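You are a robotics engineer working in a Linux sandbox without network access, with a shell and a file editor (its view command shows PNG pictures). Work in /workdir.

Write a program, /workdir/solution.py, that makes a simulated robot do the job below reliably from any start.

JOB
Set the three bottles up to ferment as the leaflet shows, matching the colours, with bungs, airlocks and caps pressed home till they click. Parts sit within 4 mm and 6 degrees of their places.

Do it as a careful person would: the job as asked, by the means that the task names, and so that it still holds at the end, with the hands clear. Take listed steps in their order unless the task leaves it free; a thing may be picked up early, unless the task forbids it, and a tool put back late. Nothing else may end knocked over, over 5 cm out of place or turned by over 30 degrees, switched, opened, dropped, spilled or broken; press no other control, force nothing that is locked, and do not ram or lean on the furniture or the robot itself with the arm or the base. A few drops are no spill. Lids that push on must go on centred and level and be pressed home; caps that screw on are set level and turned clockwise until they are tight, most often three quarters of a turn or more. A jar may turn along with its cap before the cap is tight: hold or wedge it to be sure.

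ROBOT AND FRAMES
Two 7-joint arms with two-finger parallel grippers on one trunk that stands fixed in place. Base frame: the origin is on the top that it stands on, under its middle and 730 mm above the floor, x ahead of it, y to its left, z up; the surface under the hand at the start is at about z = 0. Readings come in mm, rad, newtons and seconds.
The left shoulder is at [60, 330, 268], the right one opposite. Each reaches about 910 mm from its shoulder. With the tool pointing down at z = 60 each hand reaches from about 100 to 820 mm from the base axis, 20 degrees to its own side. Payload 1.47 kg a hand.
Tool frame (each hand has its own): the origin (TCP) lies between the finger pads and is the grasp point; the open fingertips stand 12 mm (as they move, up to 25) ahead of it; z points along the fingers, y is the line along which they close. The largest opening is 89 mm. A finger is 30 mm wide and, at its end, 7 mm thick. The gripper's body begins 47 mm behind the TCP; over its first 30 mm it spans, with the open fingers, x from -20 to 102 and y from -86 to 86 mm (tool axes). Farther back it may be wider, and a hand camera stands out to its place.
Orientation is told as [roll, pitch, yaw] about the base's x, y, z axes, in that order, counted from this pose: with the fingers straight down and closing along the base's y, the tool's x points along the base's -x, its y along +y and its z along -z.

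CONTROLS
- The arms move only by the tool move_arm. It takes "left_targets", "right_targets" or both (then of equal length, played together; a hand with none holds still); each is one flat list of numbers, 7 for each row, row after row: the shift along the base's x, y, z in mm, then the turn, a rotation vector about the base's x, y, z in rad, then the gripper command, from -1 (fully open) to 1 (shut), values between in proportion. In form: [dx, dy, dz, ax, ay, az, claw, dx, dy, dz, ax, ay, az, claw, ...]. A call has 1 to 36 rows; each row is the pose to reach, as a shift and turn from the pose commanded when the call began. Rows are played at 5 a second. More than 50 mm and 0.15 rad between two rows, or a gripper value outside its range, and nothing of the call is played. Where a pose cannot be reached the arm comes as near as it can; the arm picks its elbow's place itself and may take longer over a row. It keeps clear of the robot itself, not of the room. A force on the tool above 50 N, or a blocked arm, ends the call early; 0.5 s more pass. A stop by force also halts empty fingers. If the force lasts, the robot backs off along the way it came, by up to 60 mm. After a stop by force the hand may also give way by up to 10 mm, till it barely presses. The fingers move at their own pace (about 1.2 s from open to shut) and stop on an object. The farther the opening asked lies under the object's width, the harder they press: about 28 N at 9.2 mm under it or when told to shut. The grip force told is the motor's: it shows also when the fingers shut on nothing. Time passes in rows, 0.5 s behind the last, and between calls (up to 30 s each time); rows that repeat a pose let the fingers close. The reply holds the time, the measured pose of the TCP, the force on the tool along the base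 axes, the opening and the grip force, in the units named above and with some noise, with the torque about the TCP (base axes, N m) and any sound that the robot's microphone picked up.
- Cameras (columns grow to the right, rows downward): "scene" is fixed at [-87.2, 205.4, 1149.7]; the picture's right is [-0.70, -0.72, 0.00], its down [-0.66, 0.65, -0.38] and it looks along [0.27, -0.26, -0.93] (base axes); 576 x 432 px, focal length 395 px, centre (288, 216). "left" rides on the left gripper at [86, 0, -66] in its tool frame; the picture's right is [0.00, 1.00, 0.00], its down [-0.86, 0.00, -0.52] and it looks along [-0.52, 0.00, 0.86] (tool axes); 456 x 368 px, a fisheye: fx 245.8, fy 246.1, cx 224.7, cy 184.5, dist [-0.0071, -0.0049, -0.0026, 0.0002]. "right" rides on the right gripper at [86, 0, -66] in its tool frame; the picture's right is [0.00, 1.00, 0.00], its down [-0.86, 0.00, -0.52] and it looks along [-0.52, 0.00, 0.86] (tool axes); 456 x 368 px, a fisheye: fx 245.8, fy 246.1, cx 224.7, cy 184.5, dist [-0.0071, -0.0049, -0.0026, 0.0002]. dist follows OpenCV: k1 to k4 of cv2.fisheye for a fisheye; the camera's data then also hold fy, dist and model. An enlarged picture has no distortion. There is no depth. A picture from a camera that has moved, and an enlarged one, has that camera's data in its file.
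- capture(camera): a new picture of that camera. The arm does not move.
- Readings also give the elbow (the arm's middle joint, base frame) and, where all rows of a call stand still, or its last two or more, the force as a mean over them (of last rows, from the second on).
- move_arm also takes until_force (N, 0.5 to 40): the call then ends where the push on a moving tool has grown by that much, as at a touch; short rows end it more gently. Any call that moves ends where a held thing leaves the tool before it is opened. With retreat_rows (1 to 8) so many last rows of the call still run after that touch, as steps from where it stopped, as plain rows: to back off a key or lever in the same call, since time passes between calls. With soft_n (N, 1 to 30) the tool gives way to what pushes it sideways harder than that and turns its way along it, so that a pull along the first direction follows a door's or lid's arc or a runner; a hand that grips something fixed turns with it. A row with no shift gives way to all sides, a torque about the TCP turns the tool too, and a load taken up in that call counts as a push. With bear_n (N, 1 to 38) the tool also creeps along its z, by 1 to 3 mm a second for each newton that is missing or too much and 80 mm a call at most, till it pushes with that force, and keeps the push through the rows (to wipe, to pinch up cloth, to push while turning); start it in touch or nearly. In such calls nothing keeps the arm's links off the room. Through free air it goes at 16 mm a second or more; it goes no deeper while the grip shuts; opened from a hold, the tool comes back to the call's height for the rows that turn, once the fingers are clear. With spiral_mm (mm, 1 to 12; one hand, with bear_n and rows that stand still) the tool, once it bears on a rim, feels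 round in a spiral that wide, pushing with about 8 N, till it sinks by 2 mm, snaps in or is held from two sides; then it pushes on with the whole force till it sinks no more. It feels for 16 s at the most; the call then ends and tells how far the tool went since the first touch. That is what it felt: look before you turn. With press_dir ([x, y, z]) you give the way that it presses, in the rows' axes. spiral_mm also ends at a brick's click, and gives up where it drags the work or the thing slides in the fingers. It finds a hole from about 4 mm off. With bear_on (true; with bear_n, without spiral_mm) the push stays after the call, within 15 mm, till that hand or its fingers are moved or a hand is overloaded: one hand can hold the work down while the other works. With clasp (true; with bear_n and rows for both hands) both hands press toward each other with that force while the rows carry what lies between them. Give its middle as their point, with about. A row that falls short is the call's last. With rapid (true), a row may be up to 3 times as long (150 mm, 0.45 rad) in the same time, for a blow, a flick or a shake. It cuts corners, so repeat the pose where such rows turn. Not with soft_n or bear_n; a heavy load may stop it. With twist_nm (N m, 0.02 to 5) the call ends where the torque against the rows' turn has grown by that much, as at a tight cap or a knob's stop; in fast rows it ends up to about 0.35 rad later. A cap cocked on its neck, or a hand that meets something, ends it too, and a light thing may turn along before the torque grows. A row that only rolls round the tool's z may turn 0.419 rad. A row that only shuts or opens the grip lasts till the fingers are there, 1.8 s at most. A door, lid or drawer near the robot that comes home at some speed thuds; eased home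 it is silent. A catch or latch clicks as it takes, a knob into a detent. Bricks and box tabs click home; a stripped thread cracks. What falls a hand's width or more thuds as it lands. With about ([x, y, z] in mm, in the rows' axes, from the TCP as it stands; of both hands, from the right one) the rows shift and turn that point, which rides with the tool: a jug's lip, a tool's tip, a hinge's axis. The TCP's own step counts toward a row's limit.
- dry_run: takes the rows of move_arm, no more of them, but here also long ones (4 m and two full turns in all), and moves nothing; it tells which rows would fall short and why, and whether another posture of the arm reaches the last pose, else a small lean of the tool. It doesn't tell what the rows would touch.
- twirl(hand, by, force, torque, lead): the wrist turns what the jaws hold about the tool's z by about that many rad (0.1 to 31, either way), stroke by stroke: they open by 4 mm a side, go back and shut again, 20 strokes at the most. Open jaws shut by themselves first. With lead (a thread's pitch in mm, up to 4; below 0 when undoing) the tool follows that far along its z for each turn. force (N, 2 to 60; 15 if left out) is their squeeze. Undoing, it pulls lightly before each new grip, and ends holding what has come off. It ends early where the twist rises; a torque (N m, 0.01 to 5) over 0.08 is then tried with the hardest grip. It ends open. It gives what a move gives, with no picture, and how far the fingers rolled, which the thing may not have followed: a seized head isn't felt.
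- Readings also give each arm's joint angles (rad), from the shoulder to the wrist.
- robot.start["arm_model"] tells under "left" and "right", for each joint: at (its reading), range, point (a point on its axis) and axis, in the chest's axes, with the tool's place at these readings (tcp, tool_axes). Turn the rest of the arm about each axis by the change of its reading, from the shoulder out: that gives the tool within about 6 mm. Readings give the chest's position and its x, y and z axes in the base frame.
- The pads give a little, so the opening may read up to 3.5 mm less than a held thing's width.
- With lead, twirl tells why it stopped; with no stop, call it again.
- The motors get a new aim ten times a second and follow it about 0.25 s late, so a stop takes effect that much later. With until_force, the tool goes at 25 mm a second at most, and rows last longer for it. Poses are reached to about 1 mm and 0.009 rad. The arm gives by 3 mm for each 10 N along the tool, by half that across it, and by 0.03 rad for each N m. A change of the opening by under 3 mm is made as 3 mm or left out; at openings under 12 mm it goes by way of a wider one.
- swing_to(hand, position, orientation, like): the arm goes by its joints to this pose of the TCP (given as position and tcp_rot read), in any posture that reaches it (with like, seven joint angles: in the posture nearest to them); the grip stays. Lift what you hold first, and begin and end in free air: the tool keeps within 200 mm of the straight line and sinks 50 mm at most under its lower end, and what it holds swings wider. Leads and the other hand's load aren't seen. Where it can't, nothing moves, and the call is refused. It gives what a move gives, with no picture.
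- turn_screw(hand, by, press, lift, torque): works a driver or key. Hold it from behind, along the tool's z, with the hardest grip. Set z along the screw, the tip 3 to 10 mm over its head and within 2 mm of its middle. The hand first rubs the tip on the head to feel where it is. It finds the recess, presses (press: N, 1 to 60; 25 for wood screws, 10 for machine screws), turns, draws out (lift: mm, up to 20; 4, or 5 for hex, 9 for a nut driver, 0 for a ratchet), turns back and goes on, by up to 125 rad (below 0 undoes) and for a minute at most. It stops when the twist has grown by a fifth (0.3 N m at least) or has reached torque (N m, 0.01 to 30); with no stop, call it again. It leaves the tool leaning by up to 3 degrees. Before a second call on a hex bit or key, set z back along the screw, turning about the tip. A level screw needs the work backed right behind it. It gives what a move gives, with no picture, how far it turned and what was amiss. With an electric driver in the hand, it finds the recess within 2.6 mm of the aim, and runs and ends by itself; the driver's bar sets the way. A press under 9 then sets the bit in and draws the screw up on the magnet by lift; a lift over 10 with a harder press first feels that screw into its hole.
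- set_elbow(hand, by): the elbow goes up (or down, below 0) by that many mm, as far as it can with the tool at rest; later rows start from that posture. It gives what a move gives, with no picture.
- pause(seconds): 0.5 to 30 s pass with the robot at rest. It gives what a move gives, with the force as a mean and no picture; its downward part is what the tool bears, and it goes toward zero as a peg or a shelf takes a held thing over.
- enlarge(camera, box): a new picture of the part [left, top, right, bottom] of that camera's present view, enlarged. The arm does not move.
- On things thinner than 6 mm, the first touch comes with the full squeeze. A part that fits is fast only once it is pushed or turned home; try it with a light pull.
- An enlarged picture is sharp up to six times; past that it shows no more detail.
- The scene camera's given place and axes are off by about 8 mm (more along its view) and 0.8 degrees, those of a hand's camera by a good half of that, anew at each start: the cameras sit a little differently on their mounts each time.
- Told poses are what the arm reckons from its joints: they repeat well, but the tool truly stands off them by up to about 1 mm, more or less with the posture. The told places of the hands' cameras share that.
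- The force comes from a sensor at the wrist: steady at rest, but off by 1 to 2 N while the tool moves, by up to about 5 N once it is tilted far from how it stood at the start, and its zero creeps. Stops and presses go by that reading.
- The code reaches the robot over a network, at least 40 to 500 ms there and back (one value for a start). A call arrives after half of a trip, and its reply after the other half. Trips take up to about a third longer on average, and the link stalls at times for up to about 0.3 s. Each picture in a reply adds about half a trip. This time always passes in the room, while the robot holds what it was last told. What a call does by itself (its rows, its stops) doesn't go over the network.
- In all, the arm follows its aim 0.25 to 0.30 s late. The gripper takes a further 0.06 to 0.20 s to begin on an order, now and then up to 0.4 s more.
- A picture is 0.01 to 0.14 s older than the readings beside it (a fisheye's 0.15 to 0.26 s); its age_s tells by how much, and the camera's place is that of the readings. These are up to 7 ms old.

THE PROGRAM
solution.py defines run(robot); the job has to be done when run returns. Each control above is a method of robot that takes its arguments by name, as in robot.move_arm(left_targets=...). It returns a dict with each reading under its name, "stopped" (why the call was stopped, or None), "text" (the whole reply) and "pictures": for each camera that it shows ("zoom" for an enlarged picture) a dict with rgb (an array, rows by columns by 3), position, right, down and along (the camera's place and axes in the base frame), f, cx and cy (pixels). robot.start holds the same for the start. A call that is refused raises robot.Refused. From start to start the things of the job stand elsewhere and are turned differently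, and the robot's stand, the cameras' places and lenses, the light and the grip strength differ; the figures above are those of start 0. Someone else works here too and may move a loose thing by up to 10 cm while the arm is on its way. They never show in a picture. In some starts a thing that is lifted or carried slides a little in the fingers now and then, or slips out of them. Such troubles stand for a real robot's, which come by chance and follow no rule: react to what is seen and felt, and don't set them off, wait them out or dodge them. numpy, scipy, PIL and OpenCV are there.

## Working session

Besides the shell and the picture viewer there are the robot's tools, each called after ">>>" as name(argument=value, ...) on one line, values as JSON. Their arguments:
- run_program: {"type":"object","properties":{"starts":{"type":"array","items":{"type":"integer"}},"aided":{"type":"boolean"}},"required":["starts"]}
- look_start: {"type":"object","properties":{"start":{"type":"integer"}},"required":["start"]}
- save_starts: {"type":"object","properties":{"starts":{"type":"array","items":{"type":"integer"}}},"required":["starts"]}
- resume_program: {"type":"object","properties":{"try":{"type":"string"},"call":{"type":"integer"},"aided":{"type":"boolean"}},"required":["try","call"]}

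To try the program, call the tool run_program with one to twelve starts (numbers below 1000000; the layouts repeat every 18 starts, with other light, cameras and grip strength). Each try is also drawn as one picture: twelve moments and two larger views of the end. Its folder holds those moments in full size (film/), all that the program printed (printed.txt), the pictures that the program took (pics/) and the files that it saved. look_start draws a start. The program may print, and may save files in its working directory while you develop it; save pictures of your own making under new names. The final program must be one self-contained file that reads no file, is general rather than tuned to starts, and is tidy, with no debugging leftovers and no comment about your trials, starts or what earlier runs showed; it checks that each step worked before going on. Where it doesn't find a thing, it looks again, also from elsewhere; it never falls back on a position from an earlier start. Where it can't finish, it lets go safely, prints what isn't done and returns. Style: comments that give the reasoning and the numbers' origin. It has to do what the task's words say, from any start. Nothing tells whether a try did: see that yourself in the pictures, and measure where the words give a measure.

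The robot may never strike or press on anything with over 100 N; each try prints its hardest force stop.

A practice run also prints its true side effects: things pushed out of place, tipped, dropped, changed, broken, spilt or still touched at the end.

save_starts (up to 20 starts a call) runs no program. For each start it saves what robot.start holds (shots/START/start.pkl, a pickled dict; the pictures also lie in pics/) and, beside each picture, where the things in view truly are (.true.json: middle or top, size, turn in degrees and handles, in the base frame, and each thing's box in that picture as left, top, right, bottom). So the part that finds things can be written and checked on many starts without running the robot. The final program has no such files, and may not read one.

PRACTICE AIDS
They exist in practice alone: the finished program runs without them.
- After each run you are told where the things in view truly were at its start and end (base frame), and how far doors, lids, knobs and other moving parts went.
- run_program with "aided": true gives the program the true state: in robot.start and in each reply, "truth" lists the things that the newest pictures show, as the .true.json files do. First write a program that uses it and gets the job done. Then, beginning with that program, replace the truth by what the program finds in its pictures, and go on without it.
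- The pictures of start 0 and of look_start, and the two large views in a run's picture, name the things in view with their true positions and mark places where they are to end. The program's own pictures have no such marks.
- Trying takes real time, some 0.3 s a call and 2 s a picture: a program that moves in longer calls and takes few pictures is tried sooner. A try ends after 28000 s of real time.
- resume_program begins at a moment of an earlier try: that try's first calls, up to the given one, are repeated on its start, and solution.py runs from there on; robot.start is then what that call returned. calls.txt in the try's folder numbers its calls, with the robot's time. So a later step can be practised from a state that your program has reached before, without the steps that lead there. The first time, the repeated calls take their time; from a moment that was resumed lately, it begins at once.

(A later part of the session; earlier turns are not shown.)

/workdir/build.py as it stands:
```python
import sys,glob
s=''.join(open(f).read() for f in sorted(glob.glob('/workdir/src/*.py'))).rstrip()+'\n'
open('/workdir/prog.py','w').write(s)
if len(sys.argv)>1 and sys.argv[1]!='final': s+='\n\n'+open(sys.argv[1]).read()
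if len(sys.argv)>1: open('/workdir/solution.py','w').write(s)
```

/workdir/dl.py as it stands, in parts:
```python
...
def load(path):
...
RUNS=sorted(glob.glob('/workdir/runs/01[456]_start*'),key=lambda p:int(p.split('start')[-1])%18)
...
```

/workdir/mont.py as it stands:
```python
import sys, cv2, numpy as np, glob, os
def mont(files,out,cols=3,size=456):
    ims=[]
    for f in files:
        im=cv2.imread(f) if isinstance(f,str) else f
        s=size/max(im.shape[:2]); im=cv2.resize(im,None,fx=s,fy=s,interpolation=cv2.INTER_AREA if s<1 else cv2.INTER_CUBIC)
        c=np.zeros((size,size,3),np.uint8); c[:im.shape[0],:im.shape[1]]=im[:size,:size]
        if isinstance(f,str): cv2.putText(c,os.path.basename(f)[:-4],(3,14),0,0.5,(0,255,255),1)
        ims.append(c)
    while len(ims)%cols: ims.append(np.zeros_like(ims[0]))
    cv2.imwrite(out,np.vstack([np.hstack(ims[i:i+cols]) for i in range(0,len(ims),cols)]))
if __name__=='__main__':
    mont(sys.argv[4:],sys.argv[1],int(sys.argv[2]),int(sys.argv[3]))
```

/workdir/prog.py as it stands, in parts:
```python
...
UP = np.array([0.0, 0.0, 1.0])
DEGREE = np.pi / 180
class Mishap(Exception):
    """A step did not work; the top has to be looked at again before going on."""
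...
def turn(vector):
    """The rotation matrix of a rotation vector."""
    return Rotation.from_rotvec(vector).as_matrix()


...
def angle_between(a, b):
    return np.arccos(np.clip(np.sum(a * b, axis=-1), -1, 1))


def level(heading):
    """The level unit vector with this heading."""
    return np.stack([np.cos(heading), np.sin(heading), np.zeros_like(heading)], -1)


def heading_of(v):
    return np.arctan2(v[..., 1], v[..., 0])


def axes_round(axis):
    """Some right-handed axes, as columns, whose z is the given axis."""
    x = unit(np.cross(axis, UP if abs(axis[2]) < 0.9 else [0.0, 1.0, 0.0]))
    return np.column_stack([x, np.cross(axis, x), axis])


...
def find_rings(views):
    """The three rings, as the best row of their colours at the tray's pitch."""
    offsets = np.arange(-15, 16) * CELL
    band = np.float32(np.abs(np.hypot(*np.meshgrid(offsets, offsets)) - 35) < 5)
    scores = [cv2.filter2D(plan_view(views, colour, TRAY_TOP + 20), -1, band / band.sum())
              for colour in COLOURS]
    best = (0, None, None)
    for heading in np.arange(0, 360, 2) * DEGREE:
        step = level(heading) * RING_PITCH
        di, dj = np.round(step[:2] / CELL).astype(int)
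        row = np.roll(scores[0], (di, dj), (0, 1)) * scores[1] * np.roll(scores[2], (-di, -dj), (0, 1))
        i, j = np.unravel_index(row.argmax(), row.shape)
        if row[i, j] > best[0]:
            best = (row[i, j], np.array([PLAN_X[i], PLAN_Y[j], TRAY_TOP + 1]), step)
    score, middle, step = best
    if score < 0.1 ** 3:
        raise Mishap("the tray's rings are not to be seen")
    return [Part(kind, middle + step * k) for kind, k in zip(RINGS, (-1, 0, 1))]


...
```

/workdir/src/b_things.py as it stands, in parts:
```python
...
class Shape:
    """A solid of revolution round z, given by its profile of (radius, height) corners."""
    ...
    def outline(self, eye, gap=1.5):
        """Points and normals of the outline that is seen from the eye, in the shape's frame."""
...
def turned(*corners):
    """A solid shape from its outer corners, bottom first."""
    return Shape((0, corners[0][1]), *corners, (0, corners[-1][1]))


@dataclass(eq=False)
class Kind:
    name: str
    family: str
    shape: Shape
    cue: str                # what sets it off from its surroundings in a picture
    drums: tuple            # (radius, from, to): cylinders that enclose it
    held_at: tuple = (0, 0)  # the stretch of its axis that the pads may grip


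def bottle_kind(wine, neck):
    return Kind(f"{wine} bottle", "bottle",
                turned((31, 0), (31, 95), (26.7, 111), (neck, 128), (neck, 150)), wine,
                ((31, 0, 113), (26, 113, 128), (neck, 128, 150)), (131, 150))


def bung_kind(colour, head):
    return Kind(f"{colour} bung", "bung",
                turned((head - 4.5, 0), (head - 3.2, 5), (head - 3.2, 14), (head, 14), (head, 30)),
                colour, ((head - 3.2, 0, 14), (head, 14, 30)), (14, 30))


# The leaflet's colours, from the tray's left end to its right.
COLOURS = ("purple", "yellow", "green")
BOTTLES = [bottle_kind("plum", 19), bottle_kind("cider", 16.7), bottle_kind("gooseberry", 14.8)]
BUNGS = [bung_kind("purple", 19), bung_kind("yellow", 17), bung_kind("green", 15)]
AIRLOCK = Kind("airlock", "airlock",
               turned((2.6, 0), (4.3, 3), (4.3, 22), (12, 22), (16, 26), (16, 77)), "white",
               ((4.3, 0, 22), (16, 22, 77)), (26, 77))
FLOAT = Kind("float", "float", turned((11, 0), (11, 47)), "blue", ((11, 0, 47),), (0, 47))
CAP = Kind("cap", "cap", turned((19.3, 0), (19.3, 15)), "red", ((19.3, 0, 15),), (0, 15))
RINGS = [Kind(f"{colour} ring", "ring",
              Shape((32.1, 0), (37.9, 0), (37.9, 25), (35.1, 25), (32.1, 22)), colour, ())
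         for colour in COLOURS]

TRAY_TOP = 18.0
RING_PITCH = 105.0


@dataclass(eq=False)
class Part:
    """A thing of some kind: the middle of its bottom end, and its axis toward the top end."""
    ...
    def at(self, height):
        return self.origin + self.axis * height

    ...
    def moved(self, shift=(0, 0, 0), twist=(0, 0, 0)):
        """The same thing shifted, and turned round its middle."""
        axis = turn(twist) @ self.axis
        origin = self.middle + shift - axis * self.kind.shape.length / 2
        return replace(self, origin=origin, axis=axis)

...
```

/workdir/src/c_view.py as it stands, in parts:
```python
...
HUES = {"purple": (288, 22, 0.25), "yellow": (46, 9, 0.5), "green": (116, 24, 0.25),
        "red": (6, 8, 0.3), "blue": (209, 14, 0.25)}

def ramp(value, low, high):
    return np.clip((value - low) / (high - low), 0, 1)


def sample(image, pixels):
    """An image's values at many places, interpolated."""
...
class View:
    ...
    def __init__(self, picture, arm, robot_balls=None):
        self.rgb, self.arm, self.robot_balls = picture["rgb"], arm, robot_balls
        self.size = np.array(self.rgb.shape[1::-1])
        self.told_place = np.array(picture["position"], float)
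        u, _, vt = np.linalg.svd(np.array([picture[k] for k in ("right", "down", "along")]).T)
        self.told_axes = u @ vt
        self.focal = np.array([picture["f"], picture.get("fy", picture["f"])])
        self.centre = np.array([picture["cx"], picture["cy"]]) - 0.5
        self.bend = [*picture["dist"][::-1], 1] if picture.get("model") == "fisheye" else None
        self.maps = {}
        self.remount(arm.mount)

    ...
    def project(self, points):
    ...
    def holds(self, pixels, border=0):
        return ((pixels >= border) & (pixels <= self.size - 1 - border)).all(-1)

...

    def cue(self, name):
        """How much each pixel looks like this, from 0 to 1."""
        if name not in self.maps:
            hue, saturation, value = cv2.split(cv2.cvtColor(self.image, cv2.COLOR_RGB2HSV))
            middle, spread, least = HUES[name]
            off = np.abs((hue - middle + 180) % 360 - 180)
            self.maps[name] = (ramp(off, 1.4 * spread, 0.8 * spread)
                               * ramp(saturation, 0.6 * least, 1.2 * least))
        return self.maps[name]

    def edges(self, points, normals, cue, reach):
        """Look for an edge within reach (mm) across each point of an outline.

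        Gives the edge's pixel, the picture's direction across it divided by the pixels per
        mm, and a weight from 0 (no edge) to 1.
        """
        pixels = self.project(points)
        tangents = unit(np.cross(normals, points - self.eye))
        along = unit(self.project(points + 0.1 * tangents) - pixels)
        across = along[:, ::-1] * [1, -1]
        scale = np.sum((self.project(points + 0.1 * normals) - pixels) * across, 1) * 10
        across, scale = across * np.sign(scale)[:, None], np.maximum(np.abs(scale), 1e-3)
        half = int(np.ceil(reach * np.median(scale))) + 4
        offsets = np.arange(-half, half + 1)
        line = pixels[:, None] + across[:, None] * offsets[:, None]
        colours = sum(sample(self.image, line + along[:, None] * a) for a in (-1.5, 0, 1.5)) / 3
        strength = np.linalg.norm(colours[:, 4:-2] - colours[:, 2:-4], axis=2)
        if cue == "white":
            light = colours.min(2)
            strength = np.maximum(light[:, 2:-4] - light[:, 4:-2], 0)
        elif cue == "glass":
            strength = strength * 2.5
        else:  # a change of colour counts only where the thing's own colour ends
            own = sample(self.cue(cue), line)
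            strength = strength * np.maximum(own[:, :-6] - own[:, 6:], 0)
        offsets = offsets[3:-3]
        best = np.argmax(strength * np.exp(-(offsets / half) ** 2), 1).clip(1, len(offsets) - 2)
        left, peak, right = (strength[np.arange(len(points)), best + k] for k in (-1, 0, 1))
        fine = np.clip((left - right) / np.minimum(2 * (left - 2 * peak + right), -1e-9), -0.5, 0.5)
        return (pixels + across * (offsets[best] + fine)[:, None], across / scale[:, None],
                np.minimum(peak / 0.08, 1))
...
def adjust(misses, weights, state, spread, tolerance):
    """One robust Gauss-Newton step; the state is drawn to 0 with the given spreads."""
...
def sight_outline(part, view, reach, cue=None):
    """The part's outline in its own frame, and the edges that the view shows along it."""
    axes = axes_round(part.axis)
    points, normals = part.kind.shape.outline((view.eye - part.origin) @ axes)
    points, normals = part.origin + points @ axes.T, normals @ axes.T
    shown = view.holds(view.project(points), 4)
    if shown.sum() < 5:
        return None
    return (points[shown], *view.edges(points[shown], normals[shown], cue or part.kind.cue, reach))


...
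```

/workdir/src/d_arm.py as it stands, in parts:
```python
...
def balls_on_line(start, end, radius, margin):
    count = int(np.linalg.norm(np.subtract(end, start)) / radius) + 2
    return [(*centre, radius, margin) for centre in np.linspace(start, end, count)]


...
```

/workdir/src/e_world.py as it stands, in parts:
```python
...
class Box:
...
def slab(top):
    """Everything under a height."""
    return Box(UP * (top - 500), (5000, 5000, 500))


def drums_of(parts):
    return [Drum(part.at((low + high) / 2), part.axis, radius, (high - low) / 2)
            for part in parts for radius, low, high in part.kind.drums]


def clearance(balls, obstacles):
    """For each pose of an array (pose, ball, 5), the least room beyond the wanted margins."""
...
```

View /workdir/v/a.png

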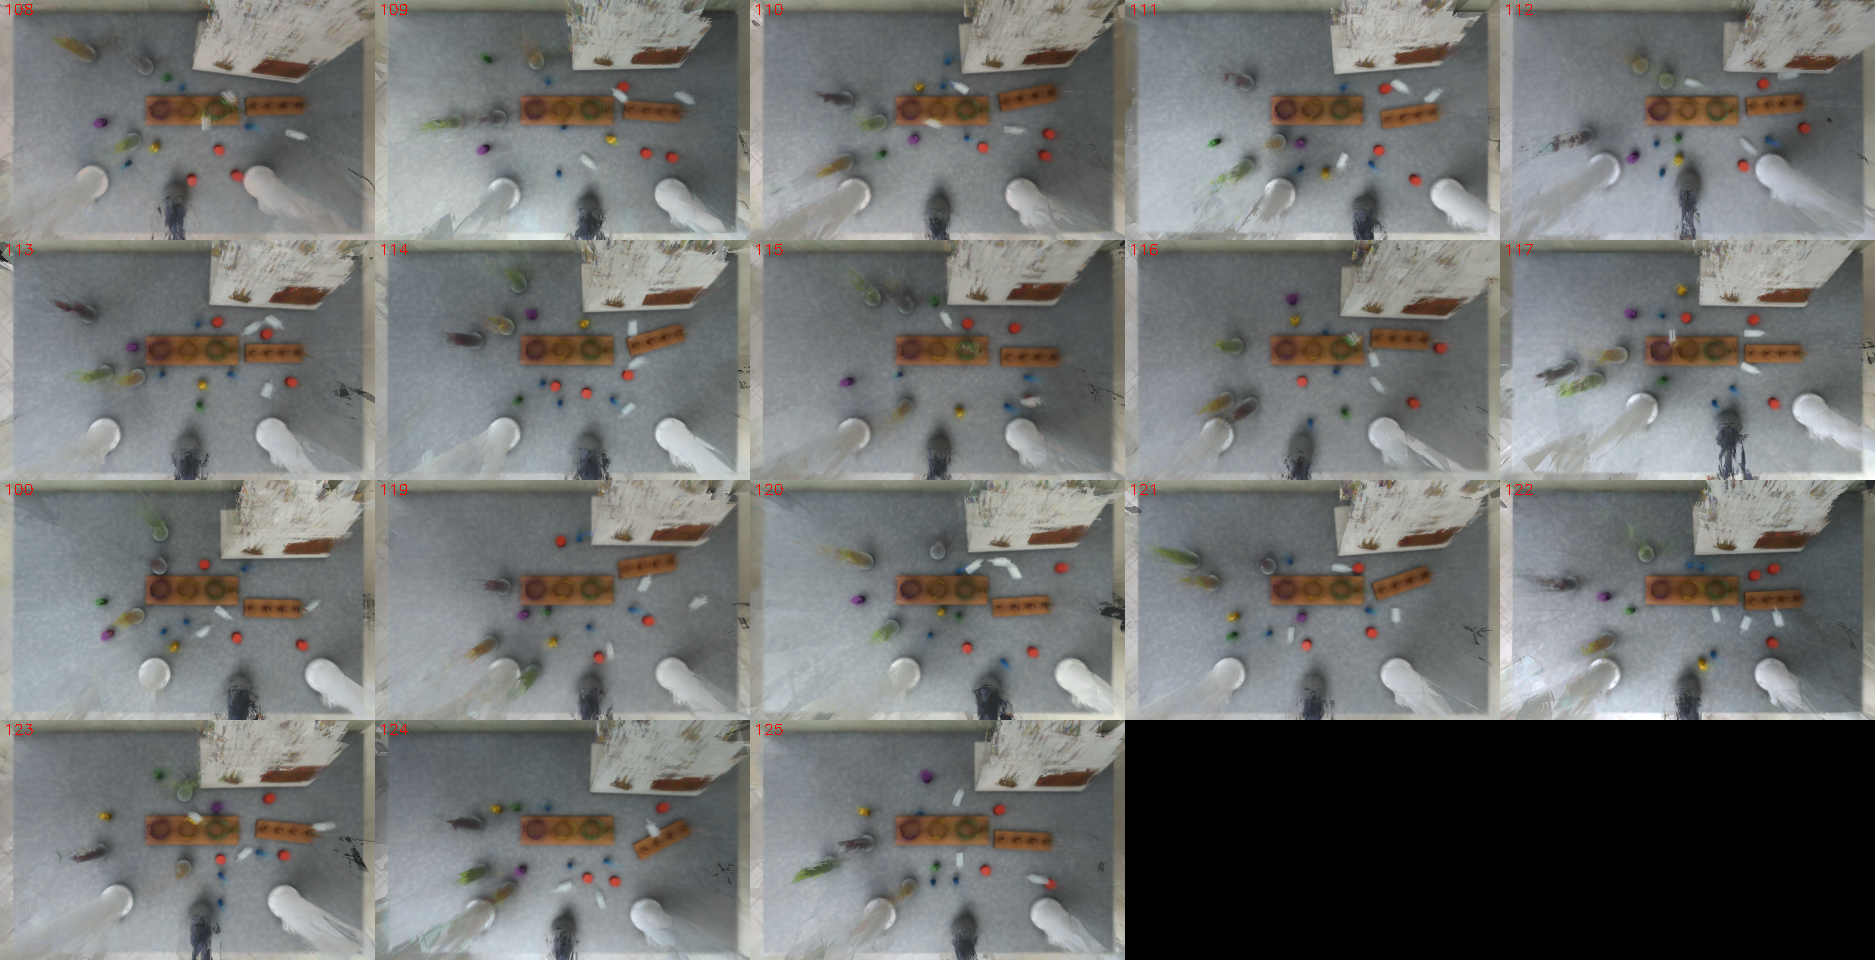

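```bash
cd /workdir && python3 - <<'EOF'
s=open('src/c_view.py').read()
s=s.replace('''        "red": (6, 8, 0.3), "blue": (209, 14, 0.25)}''','''        "red": (6, 8, 0.3), "blue": (209, 14, 0.25), "wood": (24, 8, 0.35),
        "plum": (338, 22, 0.15), "cider": (40, 7, 0.35), "gooseberry": (79, 14, 0.28)}
COARSE = 4  # pixels to a cell of a picture's map of what hides what''')
a=s.index('    def cue(self'); b=s.index('    def edges(')
s=s[:a]+'''    def cue(self, name):
        """How much each pixel looks like this, from 0 to 1."""
        if name not in self.maps:
            hue, saturation, value = cv2.split(cv2.cvtColor(self.image, cv2.COLOR_RGB2HSV))
            if name == "white":
                lightness = self.image.min(2) / self.top_light(saturation, value)
                self.maps[name] = ramp(lightness, 1.15, 1.45) * ramp(saturation, 0.36, 0.2)
            else:
                middle, spread, least = HUES[name]
                off = np.abs((hue - middle + 180) % 360 - 180)
                self.maps[name] = (ramp(off, 1.4 * spread, 0.8 * spread)
                                   * ramp(saturation, 0.6 * least, 1.2 * least))
        return self.maps[name]

    def top_light(self, saturation, value):
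        """The brightness of the bare top round each pixel; it varies by a third over the top."""
        saturation, value = saturation[::COARSE, ::COARSE], value[::COARSE, ::COARSE]
        blur = min(50 * self.focal[0] / self.eye[2] / COARSE, 40)  # 50 mm on the top
        light = 1.1
        for _ in range(3):
            bare = np.float32((saturation < 0.12) & (value > 0.55 * light) & (value < 1.25 * light))
            light = ((cv2.GaussianBlur(value * bare, (0, 0), blur) + 0.01)
                     / (cv2.GaussianBlur(bare, (0, 0), blur) + 0.01))
        return cv2.resize(light, tuple(self.size))

    def rays(self):
        """The direction of each cell of COARSE pixels."""
        cells = np.dstack(np.meshgrid(*[np.arange(0, n, COARSE) for n in self.size]))
        flat = (cells - self.centre) / self.focal
        out = np.maximum(np.linalg.norm(flat, axis=2, keepdims=True), 1e-9)
        angle = np.arctan(out) if self.bend is None else out / np.polyval(self.bend, out ** 2)
        return np.dstack([flat / out * np.sin(angle), np.cos(angle)]) @ self.axes.T

    def screen(self, balls, boxes=()):
        """Note how far each ray gets before it meets the robot or one of these things."""
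        rays = np.float32(self.rays())
        balls = np.vstack([self.robot_balls, *balls])
        offsets, radii = balls[:, :3] - self.eye, balls[:, 3] + np.minimum(balls[:, 4], 6)
        distances = np.linalg.norm(offsets, axis=1)
        self.depth = np.full(rays.shape[:2], 1e4, np.float32)
        for offset, radius, distance in zip(np.float32(offsets), radii, distances):
            if distance > radius + 18:  # nearer ones are the camera's own housing
                self.depth[(rays @ offset > np.sqrt(distance ** 2 - radius ** 2))
                           & (self.depth > distance)] = distance
        for box in boxes:
            start, way = (self.eye - box.centre) @ box.axes, rays @ box.axes + 1e-9
            sides = np.stack([(-start - box.half) / way, (-start + box.half) / way])
            near, far = sides.min(0).max(2), sides.max(0).min(2)
            self.depth = np.float32(np.where((near < far) & (near > 0),
                                             np.minimum(near, self.depth), self.depth))
        if self.bend is not None:  # the fisheye's corners are black
            self.depth[rays @ self.axes[:, 2] < np.cos(58 * DEGREE)] = 0

    def shows(self, points, pixels, beyond=0):
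        """Which points lie in the picture with nothing before them, nor so far beyond."""
        shown = self.holds(pixels, 4)
        if self.depth is not None:
            column, row = np.int32(pixels[shown] / COARSE + 0.5).T
            distance = np.linalg.norm(points[shown] - self.eye, axis=-1)
            shown[shown] = self.depth[row, column] > distance + beyond
        return shown

'''+s[b:]
s=s.replace("        self.maps = {}\n","        self.maps, self.depth = {}, None\n")
s=s.replace('''    shown = view.holds(view.project(points), 4)
    if shown.sum() < 5:
        return None
    return (points[shown], *view.edges(points[shown], normals[shown], cue or part.kind.cue, reach))
''','''    shown = view.shows(points, view.project(points))
    if shown.sum() < 5:
        return None
    return (points[shown], *view.edges(points[shown], normals[shown], cue or part.kind.rim, reach))


def fit(part, views, shift, twist=0.0, reaches=(4, 2, 1), cue=None, axes=np.eye(3)):
    """Move a part so that its outline lies on the edges in the views.

    shift (mm) and twist (rad) tell how far off it may be along and round the given axes.
    Gives the part, and the share of its outline that lies on an edge.
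    """
    spread = np.concatenate([np.ones(3) * shift, np.ones(3) * twist]) + 1e-6
    state, middle = np.zeros(6), part.middle

    def misses(state):
        rotation, centre = turn(axes @ state[3:]), middle + axes @ state[:3]
        return np.concatenate([np.sum((view.project(centre + arms @ rotation.T) - pixels) * across, 1)
                               for view, arms, pixels, across, _ in seen])

    for reach in reaches:
        now, seen = part.moved(axes @ state[:3], axes @ state[3:]), []
        for view in views:
            if sighting := sight_outline(now, view, reach, cue):
                seen.append((view, (sighting[0] - now.middle) @ turn(axes @ state[3:]), *sighting[1:]))
        if not seen:
            return part, 0.0
        weights = np.concatenate([s[-1] for s in seen])
        # Half a pixel is as near as an edge can be told; the model's own error is 0.3 mm.
        pixel = np.linalg.norm(np.vstack([s[3] for s in seen]), axis=1)
        state = adjust(misses, weights, state, spread, np.maximum(0.3 + pixel / 2, reach / 3))
    support = np.mean(weights / (1 + (misses(state) / (0.6 + pixel / 2)) ** 4))
    return part.moved(axes @ state[:3], axes @ state[3:]), support
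''')
s=s.replace('''    points, normals = part.kind.shape.outline((view.eye - part.origin) @ axes)
''','''    gap = max(1.5, 1.5 * np.linalg.norm(view.eye - part.middle) / view.focal[0])
    points, normals = part.kind.shape.outline((view.eye - part.origin) @ axes, gap)
''')
open('src/c_view.py','w').write(s)

s=open('src/b_things.py').read()
a=s.index('@dataclass(eq=False)\nclass Kind'); b=s.index('TRAY_TOP')
s=s[:a]+'''@dataclass(eq=False)
class Kind:
    name: str
    family: str
    shape: Shape
    cue: str        # its colour
    rim: str        # what marks its outline: its colour, "white" or "glass" (any edge)
    drums: tuple    # (radius, from, to) of cylinders that enclose it
    showy: tuple    # the stretch of its axis that has the colour
    handle: tuple   # (radius, from, to) of the cylinder that the pads may grip


def bottle_kind(wine, neck):
    return Kind(f"{wine} bottle", "bottle",
                turned((31, 0), (31, 95), (26.7, 111), (neck, 128), (neck, 150)), wine, "glass",
                ((31, 0, 113), (26, 113, 128), (neck, 128, 150)), (5, 100), (neck, 129, 150))


def bung_kind(colour, head):
    return Kind(f"{colour} bung", "bung",
                turned((head - 4.5, 0), (head - 3.2, 5), (head - 3.2, 14), (head, 14), (head, 30)),
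                colour, colour, ((head - 3.2, 0, 14), (head, 14, 30)), (0, 30), (head, 14, 30))


def plain_kind(name, colour, radius, length):
    drum = (radius, 0, length)
    return Kind(name, name, turned((radius, 0), (radius, length)), colour, colour, (drum,),
                (0, length), drum)


# The leaflet's colours, from the tray's left end to its right.
COLOURS = ("purple", "yellow", "green")
BOTTLES = [bottle_kind("plum", 19), bottle_kind("cider", 16.7), bottle_kind("gooseberry", 14.8)]
BUNGS = [bung_kind("purple", 19), bung_kind("yellow", 17), bung_kind("green", 15)]
AIRLOCK = Kind("airlock", "airlock",
               turned((2.6, 0), (4.3, 3), (4.3, 22), (12, 22), (16, 26), (16, 77)), "white", "white",
               ((4.3, 0, 22), (16, 22, 77)), (22, 77), (16, 27, 77))
FLOAT = plain_kind("float", "blue", 11, 47)
CAP = plain_kind("cap", "red", 19.3, 15)
THERMOMETER = Kind("thermometer", "thermometer",
                   turned((2.5, 0), (4.5, 3), (4.5, 121), (7, 121), (7, 143)), "white", "glass",
                   ((4.5, 0, 121), (7, 121, 143)), (30, 121), (7, 121, 143))
RINGS = [Kind(f"{colour} ring", "ring",
              Shape((32.1, 0), (37.9, 0), (37.9, 25), (35.1, 25), (32.1, 22)), colour, colour,
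              ((37.9, 0, 25),), (0, 25), ()) for colour in COLOURS]

'''+s[b:]
open('src/b_things.py','w').write(s)
EOF
cat > src/f_find.py <<'EOF'
# ---------------------------------------------------------------------------- finding

CELL = 3.0  # of the plan views, which cover all of the top that a hand can reach
PLAN_X, PLAN_Y = np.arange(-30, 800, CELL), np.arange(-780, 810, CELL)


def plane(xs, ys, height):
    x, y = np.meshgrid(xs, ys, indexing="ij")
    return np.dstack([x, y, np.full(x.shape, float(height))])


def stencil(reach, height=0):
    """The points of a square patch of a plan view round (0, 0)."""
    offsets = np.arange(-int(reach / CELL), int(reach / CELL) + 1) * CELL
    return plane(offsets, offsets, height)


def mean_under(image, mask):
    return cv2.filter2D(image, -1, np.float32(mask / mask.sum()))


def best_cell(score, height=0.0):
    i, j = np.unravel_index(score.argmax(), score.shape)
    return score[i, j], np.array([PLAN_X[i], PLAN_Y[j], height])


class Plans:
    """Plan views: the mean of a cue over all pictures at each point of a level plane.

    A point inside a thing has the thing's colour from every side; a point that only lies
    before or behind it in one picture has not. Pixels of known things have no say.
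    """

    def __init__(self, views):
        self.views, self.sights, self.maps = views, {}, {}

    def __call__(self, cue, height):
        height = 4 * round(height / 4)
        if height not in self.sights:
            points, self.sights[height] = plane(PLAN_X, PLAN_Y, height), []
            for view in self.views:
                # Beyond 55 degrees from the vertical too much stands in the way.
                steep = np.linalg.norm((points - view.eye)[..., :2], axis=2) < 1.4 * view.eye[2]
                pixels = view.project(points[steep])
                shown = view.shows(points[steep], pixels, 1000)
                steep[steep] = shown
                self.sights[height].append((steep, np.float32(pixels[shown])))
        if (cue, height) not in self.maps:
            total, count = np.zeros((2, len(PLAN_X), len(PLAN_Y)), np.float32)
            for view, (shown, pixels) in zip(self.views, self.sights[height]):
                total[shown] += sample(view.cue(cue), pixels)
                count += shown
            self.maps[cue, height] = total / (count + 0.3)
        return self.maps[cue, height]


def find_rings(plans):
    """The three rings, as the best row of their colours at the tray's pitch."""
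    band = np.abs(np.linalg.norm(stencil(45), axis=2) - 35) < 5
    purple, yellow, green = (mean_under(plans(colour, TRAY_TOP + 20), band) for colour in COLOURS)
    rows = []
    for step in level(np.arange(0, 360, 2) * DEGREE) * RING_PITCH:
        cells = np.round(step[:2] / CELL).astype(int)
        row = np.roll(purple, cells, (0, 1)) * yellow * np.roll(green, -cells, (0, 1))
        rows.append((*best_cell(row, TRAY_TOP + 1), step))
    score, middle, step = max(rows, key=lambda row: row[0])
    if score < 0.1 ** 3:
        raise Mishap("the tray's rings are not to be seen")
    return [Part(kind, middle + step * k) for kind, k in zip(RINGS, (-1, 0, 1))]


def find_rectangle(image, half, headings, counted):
    """Middle and axes of the rectangle whose border stands out best in a plan view."""
    points, found = stencil(np.hypot(*half) + 15), []
    for heading in headings * DEGREE:
        axes = turn(UP * heading)
        distance = Box(np.zeros(3), (*half, 100), axes).distance(points)
        border = (np.abs(distance) < 12) & counted(points @ axes)
        score = mean_under(image, border & (distance < 0)) - mean_under(image, border & (distance > 0))
        found.append((*best_cell(score), axes))
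    return max(found, key=lambda f: f[0])


class Bench:
    """What stands fixed: the top with its walls, the tray, the rack and the leaflet."""

    def __init__(self, rings):
        self.rings = rings
        self.middle = rings[1].origin * [1, 1, 0]
        self.axes = turn(UP * (heading_of(rings[0].origin - rings[2].origin) - np.pi / 2))
        self.socket = self.on_tray(0, -173, TRAY_TOP)
        self.tray = Box(self.on_tray(0, -16, 9), (55, 180, 9), self.axes)
        # The tray is screwed to the top, whose far edge meets a wall; a second wall stands
        # 170 beyond its right edge.
        self.top = Box(self.middle + [-45, 0, 0], (445, 700, 500))
        self.walls = [Box(self.middle + [900, 0, 0], (500, 3000, 3000)),
                      Box(self.middle + [0, -1370, 0], (3000, 500, 3000))]
        self.rack, self.pegs, self.leaflet = None, [], []

    def on_tray(self, *offset):
        return self.middle + self.axes @ offset

    def find_leaflet(self, plans):
        """A board 420 by 280 that leans back on a base 193 deep; its foot shows from the front."""
        image = plans("white", 0) * (plane(PLAN_X, PLAN_Y, 0)[..., 0] > self.middle[0])
        score, middle, axes = find_rectangle(image, (96, 210), np.arange(-30, 31, 1.5),
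                                             lambda points: points[..., 0] < -60)
        if score < 0.25:
            raise Mishap("the leaflet is not to be seen")
        lean = turn([0, LEAFLET_LEAN, 0])
        self.leaflet = [Box(middle + axes @ ([-96, 0, 0] + lean @ [15, 0, 141]), (15, 211, 143), axes @ lean),
                        Box(middle + axes @ [25, 0, 30], (73, 211, 30), axes),
                        Box(middle + axes @ [25, 0, 130], (35, 211, 100), axes)]
        return score

    def find_rack(self, plans):
        """A board 220 by 70 by 12 with four pegs, 26 wide and 38 high, at a pitch of 55."""
        image = plans("wood", 12) * (self.tray.distance(plane(PLAN_X, PLAN_Y, 12)) > 3)
        score, middle, axes = find_rectangle(image, (35, 110), np.arange(-90, 90, 2),
                                             lambda points: True)
        if score < 0.25:
            raise Mishap("the rack is not to be seen")
        self.rack = Box(middle + UP * 6, (36, 111, 6), axes)
        self.pegs = [middle + axes[:, 1] * y + UP * 12 for y in (-90, -30, 30, 90)]
        return score

    def floor(self, point):
        """The height of what a thing at this place would stand on."""
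        for board in (self.tray, self.rack):
            if board.distance(np.append(point[:2], board.centre[2])) < 0:
                return 2 * board.centre[2]
        return 0.0

    def obstacles(self):
        return [slab(0), *self.walls, *self.leaflet, self.tray, self.rack,
                column(self.socket, 10, 0, SOCKET_TOP),
                *(column(ring.origin, 38, 0, TRAY_TOP + 26, 32) for ring in self.rings),
                *(column(peg, 14, 0, 38) for peg in self.pegs)]


def resting(kind, axis, floor):
    """A part with this axis whose middle is over (0, 0) and that rests on this height."""
    shape = kind.shape
    height = shape.length / 2 if abs(axis[2]) > 0.5 else shape.radius
    return Part(kind, UP * (floor + height) - axis * shape.length / 2, axis)


def likeness(plans, part):
    """For each cell, how well the plan views show such a part there, and bare ground round it."""
    low, high = part.kind.showy
    showy = [replace(drum) for drum, (_, start, end) in zip(drums_of([part]), part.kind.drums)
             if start < high and end > low]
    heights = {round(part.at(low + share * (high - low))[2]) for share in (0.25, 0.5, 0.75)}
    scores = []
    for height in heights:
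        points = stencil(part.kind.shape.radius + abs(part.axis[:2]).max() * 80 + 15, height)
        distance = np.min([drum.distance(points) for drum in showy], 0)
        image = plans(part.kind.cue, height)
        scores.append(mean_under(image, distance < -2.5)
                      - 0.7 * mean_under(image, (distance > 5) & (distance < 13)))
    return np.mean(scores, 0)


def freedom(part):
    """How far off a roughly known part may be: shifts, and turns round the base's axes."""
    if part.kind in (AIRLOCK, THERMOMETER):  # these may lean on something
        return (5, 5, 3), (0.1, 0.1, 0.2)
    return (5, 5, 0.3), (0, 0, 0.2)


def nearest_views(views, part, count):
    """The views that show most of the part largest."""
    points = part.balls(0)[:, :3]

    def worth(view):
        shown = view.shows(points, view.project(points)).mean()
        return shown ** 2 * view.focal[0] / np.linalg.norm(view.eye - part.middle)
    return sorted(views, key=worth, reverse=True)[:count]


def find_parts(plans, bench, kind, count, known=()):
    """Up to count parts of a kind, the surest first, each with the support of its outline."""
    floors = {"bottle": (0,), "airlock": (0, 17), "thermometer": (0, 12)}.get(kind.family, (0, 18))
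    ways = []  # groups of ways to rest, of which each group's best is tried at a place
    for floor in floors:
        ways.append([resting(kind, UP, floor)])
        if kind.family in ("bung", "airlock"):
            ways.append([resting(kind, -UP, floor)])
        if kind.family != "bottle":
            steps = 36 if kind in (AIRLOCK, THERMOMETER) else 8
            ways.append([resting(kind, level(h), floor) for h in np.arange(steps) * 2 * np.pi / steps])
    groups = []
    for group in ways:
        scores = np.array([likeness(plans, part) for part in group])
        groups.append((group, scores.max(0), scores.argmax(0)))
    points = plane(PLAN_X, PLAN_Y, 0)
    free = bench.top.distance(points) < -15
    found = []
    for attempt in range(count + 5):
        score, place = best_cell(np.max([scores for _, scores, _ in groups], 0) * free)
        sure = [support for _, support in found if support > 0.55]
        if score < 0.15 or len(sure) >= count:
            break
        near = np.linalg.norm(points - place, axis=2) < 20
        trials = []
        for group, scores, which in groups:
            own_score, own_place = best_cell(scores * near * free)
            if own_score > 0.6 * score:
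                part = group[which.flat[(scores * near * free).argmax()]].moved(own_place)
                trials += [part, flipped(part)] if len(group) > 1 else [part]
        fits = [fit(part, nearest_views(plans.views, part, 5), *freedom(part)) for part in trials]
        part, support = max(fits, key=lambda f: f[1] * plausibility(f[0], bench))
        if not any(overlap(part, other) for other in [*known, *(p for p, _ in found)]):
            found.append((part, support))
            flat = part.moved(-UP * part.middle[2])
            free &= np.min([drum.distance(points) for drum in drums_of([flat])], 0) > 6
        free &= np.linalg.norm(points - place, axis=2) > 12
    return sorted(found, key=lambda f: -f[1])[:count]


def flipped(part):
    """The part the other way round, with its thickest stretch where it was."""
    _, low, high = max(part.kind.drums, key=lambda drum: drum[0] * (drum[2] - drum[1]))
    return Part(part.kind, part.at(low + high), -part.axis)


def lowest(part):
    return min(drum.centre[2] - drum.half * abs(drum.axis[2])
               - drum.radius * np.sqrt(max(0, 1 - drum.axis[2] ** 2)) for drum in drums_of([part]))


def plausibility(part, bench):
    """Less than 1 for a part that would stand in the air or in a board, or on its head."""
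    gap = lowest(part) - bench.floor(part.middle)
    aloft = gap < -5 or gap > (20 if part.kind in (AIRLOCK, THERMOMETER) else 4)
    return (0.7 if aloft else 1) * (0.95 if part.axis[2] < -0.5 else 1)


def overlap(a, b):
    """Whether two parts lie in each other by more than the error of a first sight."""
    return clearance(a.balls(-9)[None], drums_of([b]))[0] < 0


EOF
sed -i 's/^RING_PITCH = 105.0/RING_PITCH = 105.0\nSOCKET_TOP = 48.0\nLEAFLET_LEAN = 20 * DEGREE/' src/b_things.py
python3 build.py && cat > t2.py <<'EOF'
from dl import *
NAME={'airlock':'airlock','float':'airlock float','cap':'dust cap','plum bottle':'plum wine bottle','gooseberry bottle':'gooseberry wine bottle'}
def draw(v,parts,im,k=1):
    for p in parts:
        A=axes_round(p.axis); P,_=p.kind.shape.outline((v.eye-p.origin)@A,3)
        for u in v.project(p.origin+P@A.T): cv2.circle(im,(int((u[0]+.5)*k),int((u[1]+.5)*k)),0,(255,255,0),-1)
def detect(j):
    feet=[np.array(balls_on_line(a.chain.foot+UP*25,a.chain.foot+UP*280,50,6)+balls_on_line(a.chain.foot,a.chain.foot,64,4)) for a in j.arms]
    for v in j.views: v.screen(feet)
    P=Plans(j.views); rings=[fit(r,nearest_views(j.views,r,8),(5,5,0))[0] for r in find_rings(P)]
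    B=Bench(rings); sc=B.find_leaflet(P),B.find_rack(P)
    for v in j.views: v.screen(feet,B.leaflet)
    P=Plans(j.views); found=[]
    for k in BOTTLES: found+=find_parts(P,B,k,1,[p for p,_ in found])
    for v in j.views: v.screen(feet+[p.balls(3) for p,_ in found],B.leaflet)
    P=Plans(j.views)
    for k,n in [(b,1) for b in BUNGS]+[(FLOAT,3),(CAP,3),(THERMOMETER,1),(AIRLOCK,3)]: found+=find_parts(P,B,k,n,[p for p,_ in found])
    return B,sc,found,P
if __name__=='__main__':
  for i in map(int,sys.argv[1:]):
    t=time.time(); j=load(RUNS[i]); B,sc,found,P=detect(j); out=[]
    for p,s in found:
        T=[x for x in j.truth if x['name']==NAME.get(p.kind.name,p.kind.name)]; x=min(T,key=lambda x:np.linalg.norm(p.middle-x['centre'])); e=p.middle-x['centre']
        tl=np.degrees(angle_between(p.axis,UP))
        out.append(f"{p.kind.name[:3]}{s:.2f}"+(f"[ERR {e.round()} at {p.middle.round()} tilt {tl:.0f}/{x['tilt']}]" if np.linalg.norm(e)>3 or abs(tl-x['tilt'])>6 else ''))
    print(i,len(found),np.round(sc,2),'%.0fs'%(time.time()-t),*out,flush=True)
    pickle.dump((B,found),open(f'v/found{i}.pkl','wb'))
EOF
python3 t2.py 0 7 & python3 t2.py 10 14; wait
```

```text
Traceback (most recent call last):
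  File "/workdir/t2.py", line 21, in <module>
    t=time.time(); j=load(RUNS[i]); B,sc,found,P=detect(j); out=[]
                                                 ~~~~~~^^^
  File "/workdir/t2.py", line 17, in detect
    for k,n in [(b,1) for b in BUNGS]+[(FLOAT,3),(CAP,3),(THERMOMETER,1),(AIRLOCK,3)]: found+=find_parts(P,B,k,n,[p for p,_ in found])
                                                                                              ~~~~~~~~~~^^^^^^^^^^^^^^^^^^^^^^^^^^^^^^
  File "/workdir/prog.py", line 1078, in find_parts
    part, support = max(fits, key=lambda f: f[1] * plausibility(f[0], bench))
                    ~~~^^^^^^^^^^^^^^^^^^^^^^^^^^^^^^^^^^^^^^^^^^^^^^^^^^^^^^
ValueError: max() iterable argument is empty
Traceback (most recent call last):
  File "/workdir/t2.py", line 21, in <module>
    t=time.time(); j=load(RUNS[i]); B,sc,found,P=detect(j); out=[]
                                                 ~~~~~~^^^
  File "/workdir/t2.py", line 17, in detect
    for k,n in [(b,1) for b in BUNGS]+[(FLOAT,3),(CAP,3),(THERMOMETER,1),(AIRLOCK,3)]: found+=find_parts(P,B,k,n,[p for p,_ in found])
                                                                                              ~~~~~~~~~~^^^^^^^^^^^^^^^^^^^^^^^^^^^^^^
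  File "/workdir/prog.py", line 1078, in find_parts
    part, support = max(fits, key=lambda f: f[1] * plausibility(f[0], bench))
                    ~~~^^^^^^^^^^^^^^^^^^^^^^^^^^^^^^^^^^^^^^^^^^^^^^^^^^^^^^
ValueError: max() iterable argument is empty
```

```bash
cd /workdir && ls && wc -l src/*.py && cat build.py
```

```text
__pycache__
build.py
cam0.py
col0.py
dl.py
exp.py
fit0.py
kin0.py
lib0.py
m1.py
mont.py
mounts.pkl
pics
prog.py
runs
shots
shw.py
solution.py
src
start0
t1.py
t2.py
tail_col.py
v
   88 src/a_base.py
  146 src/b_things.py
  252 src/c_view.py
  231 src/d_arm.py
  149 src/e_world.py
  243 src/f_find.py
   98 src/h_job.py
 1207 total
import sys,glob
s=''.join(open(f).read() for f in sorted(glob.glob('/workdir/src/*.py'))).rstrip()+'\n'
open('/workdir/prog.py','w').write(s)
if len(sys.argv)>1 and sys.argv[1]!='final': s+='\n\n'+open(sys.argv[1]).read()
if len(sys.argv)>1: open('/workdir/solution.py','w').write(s)
```

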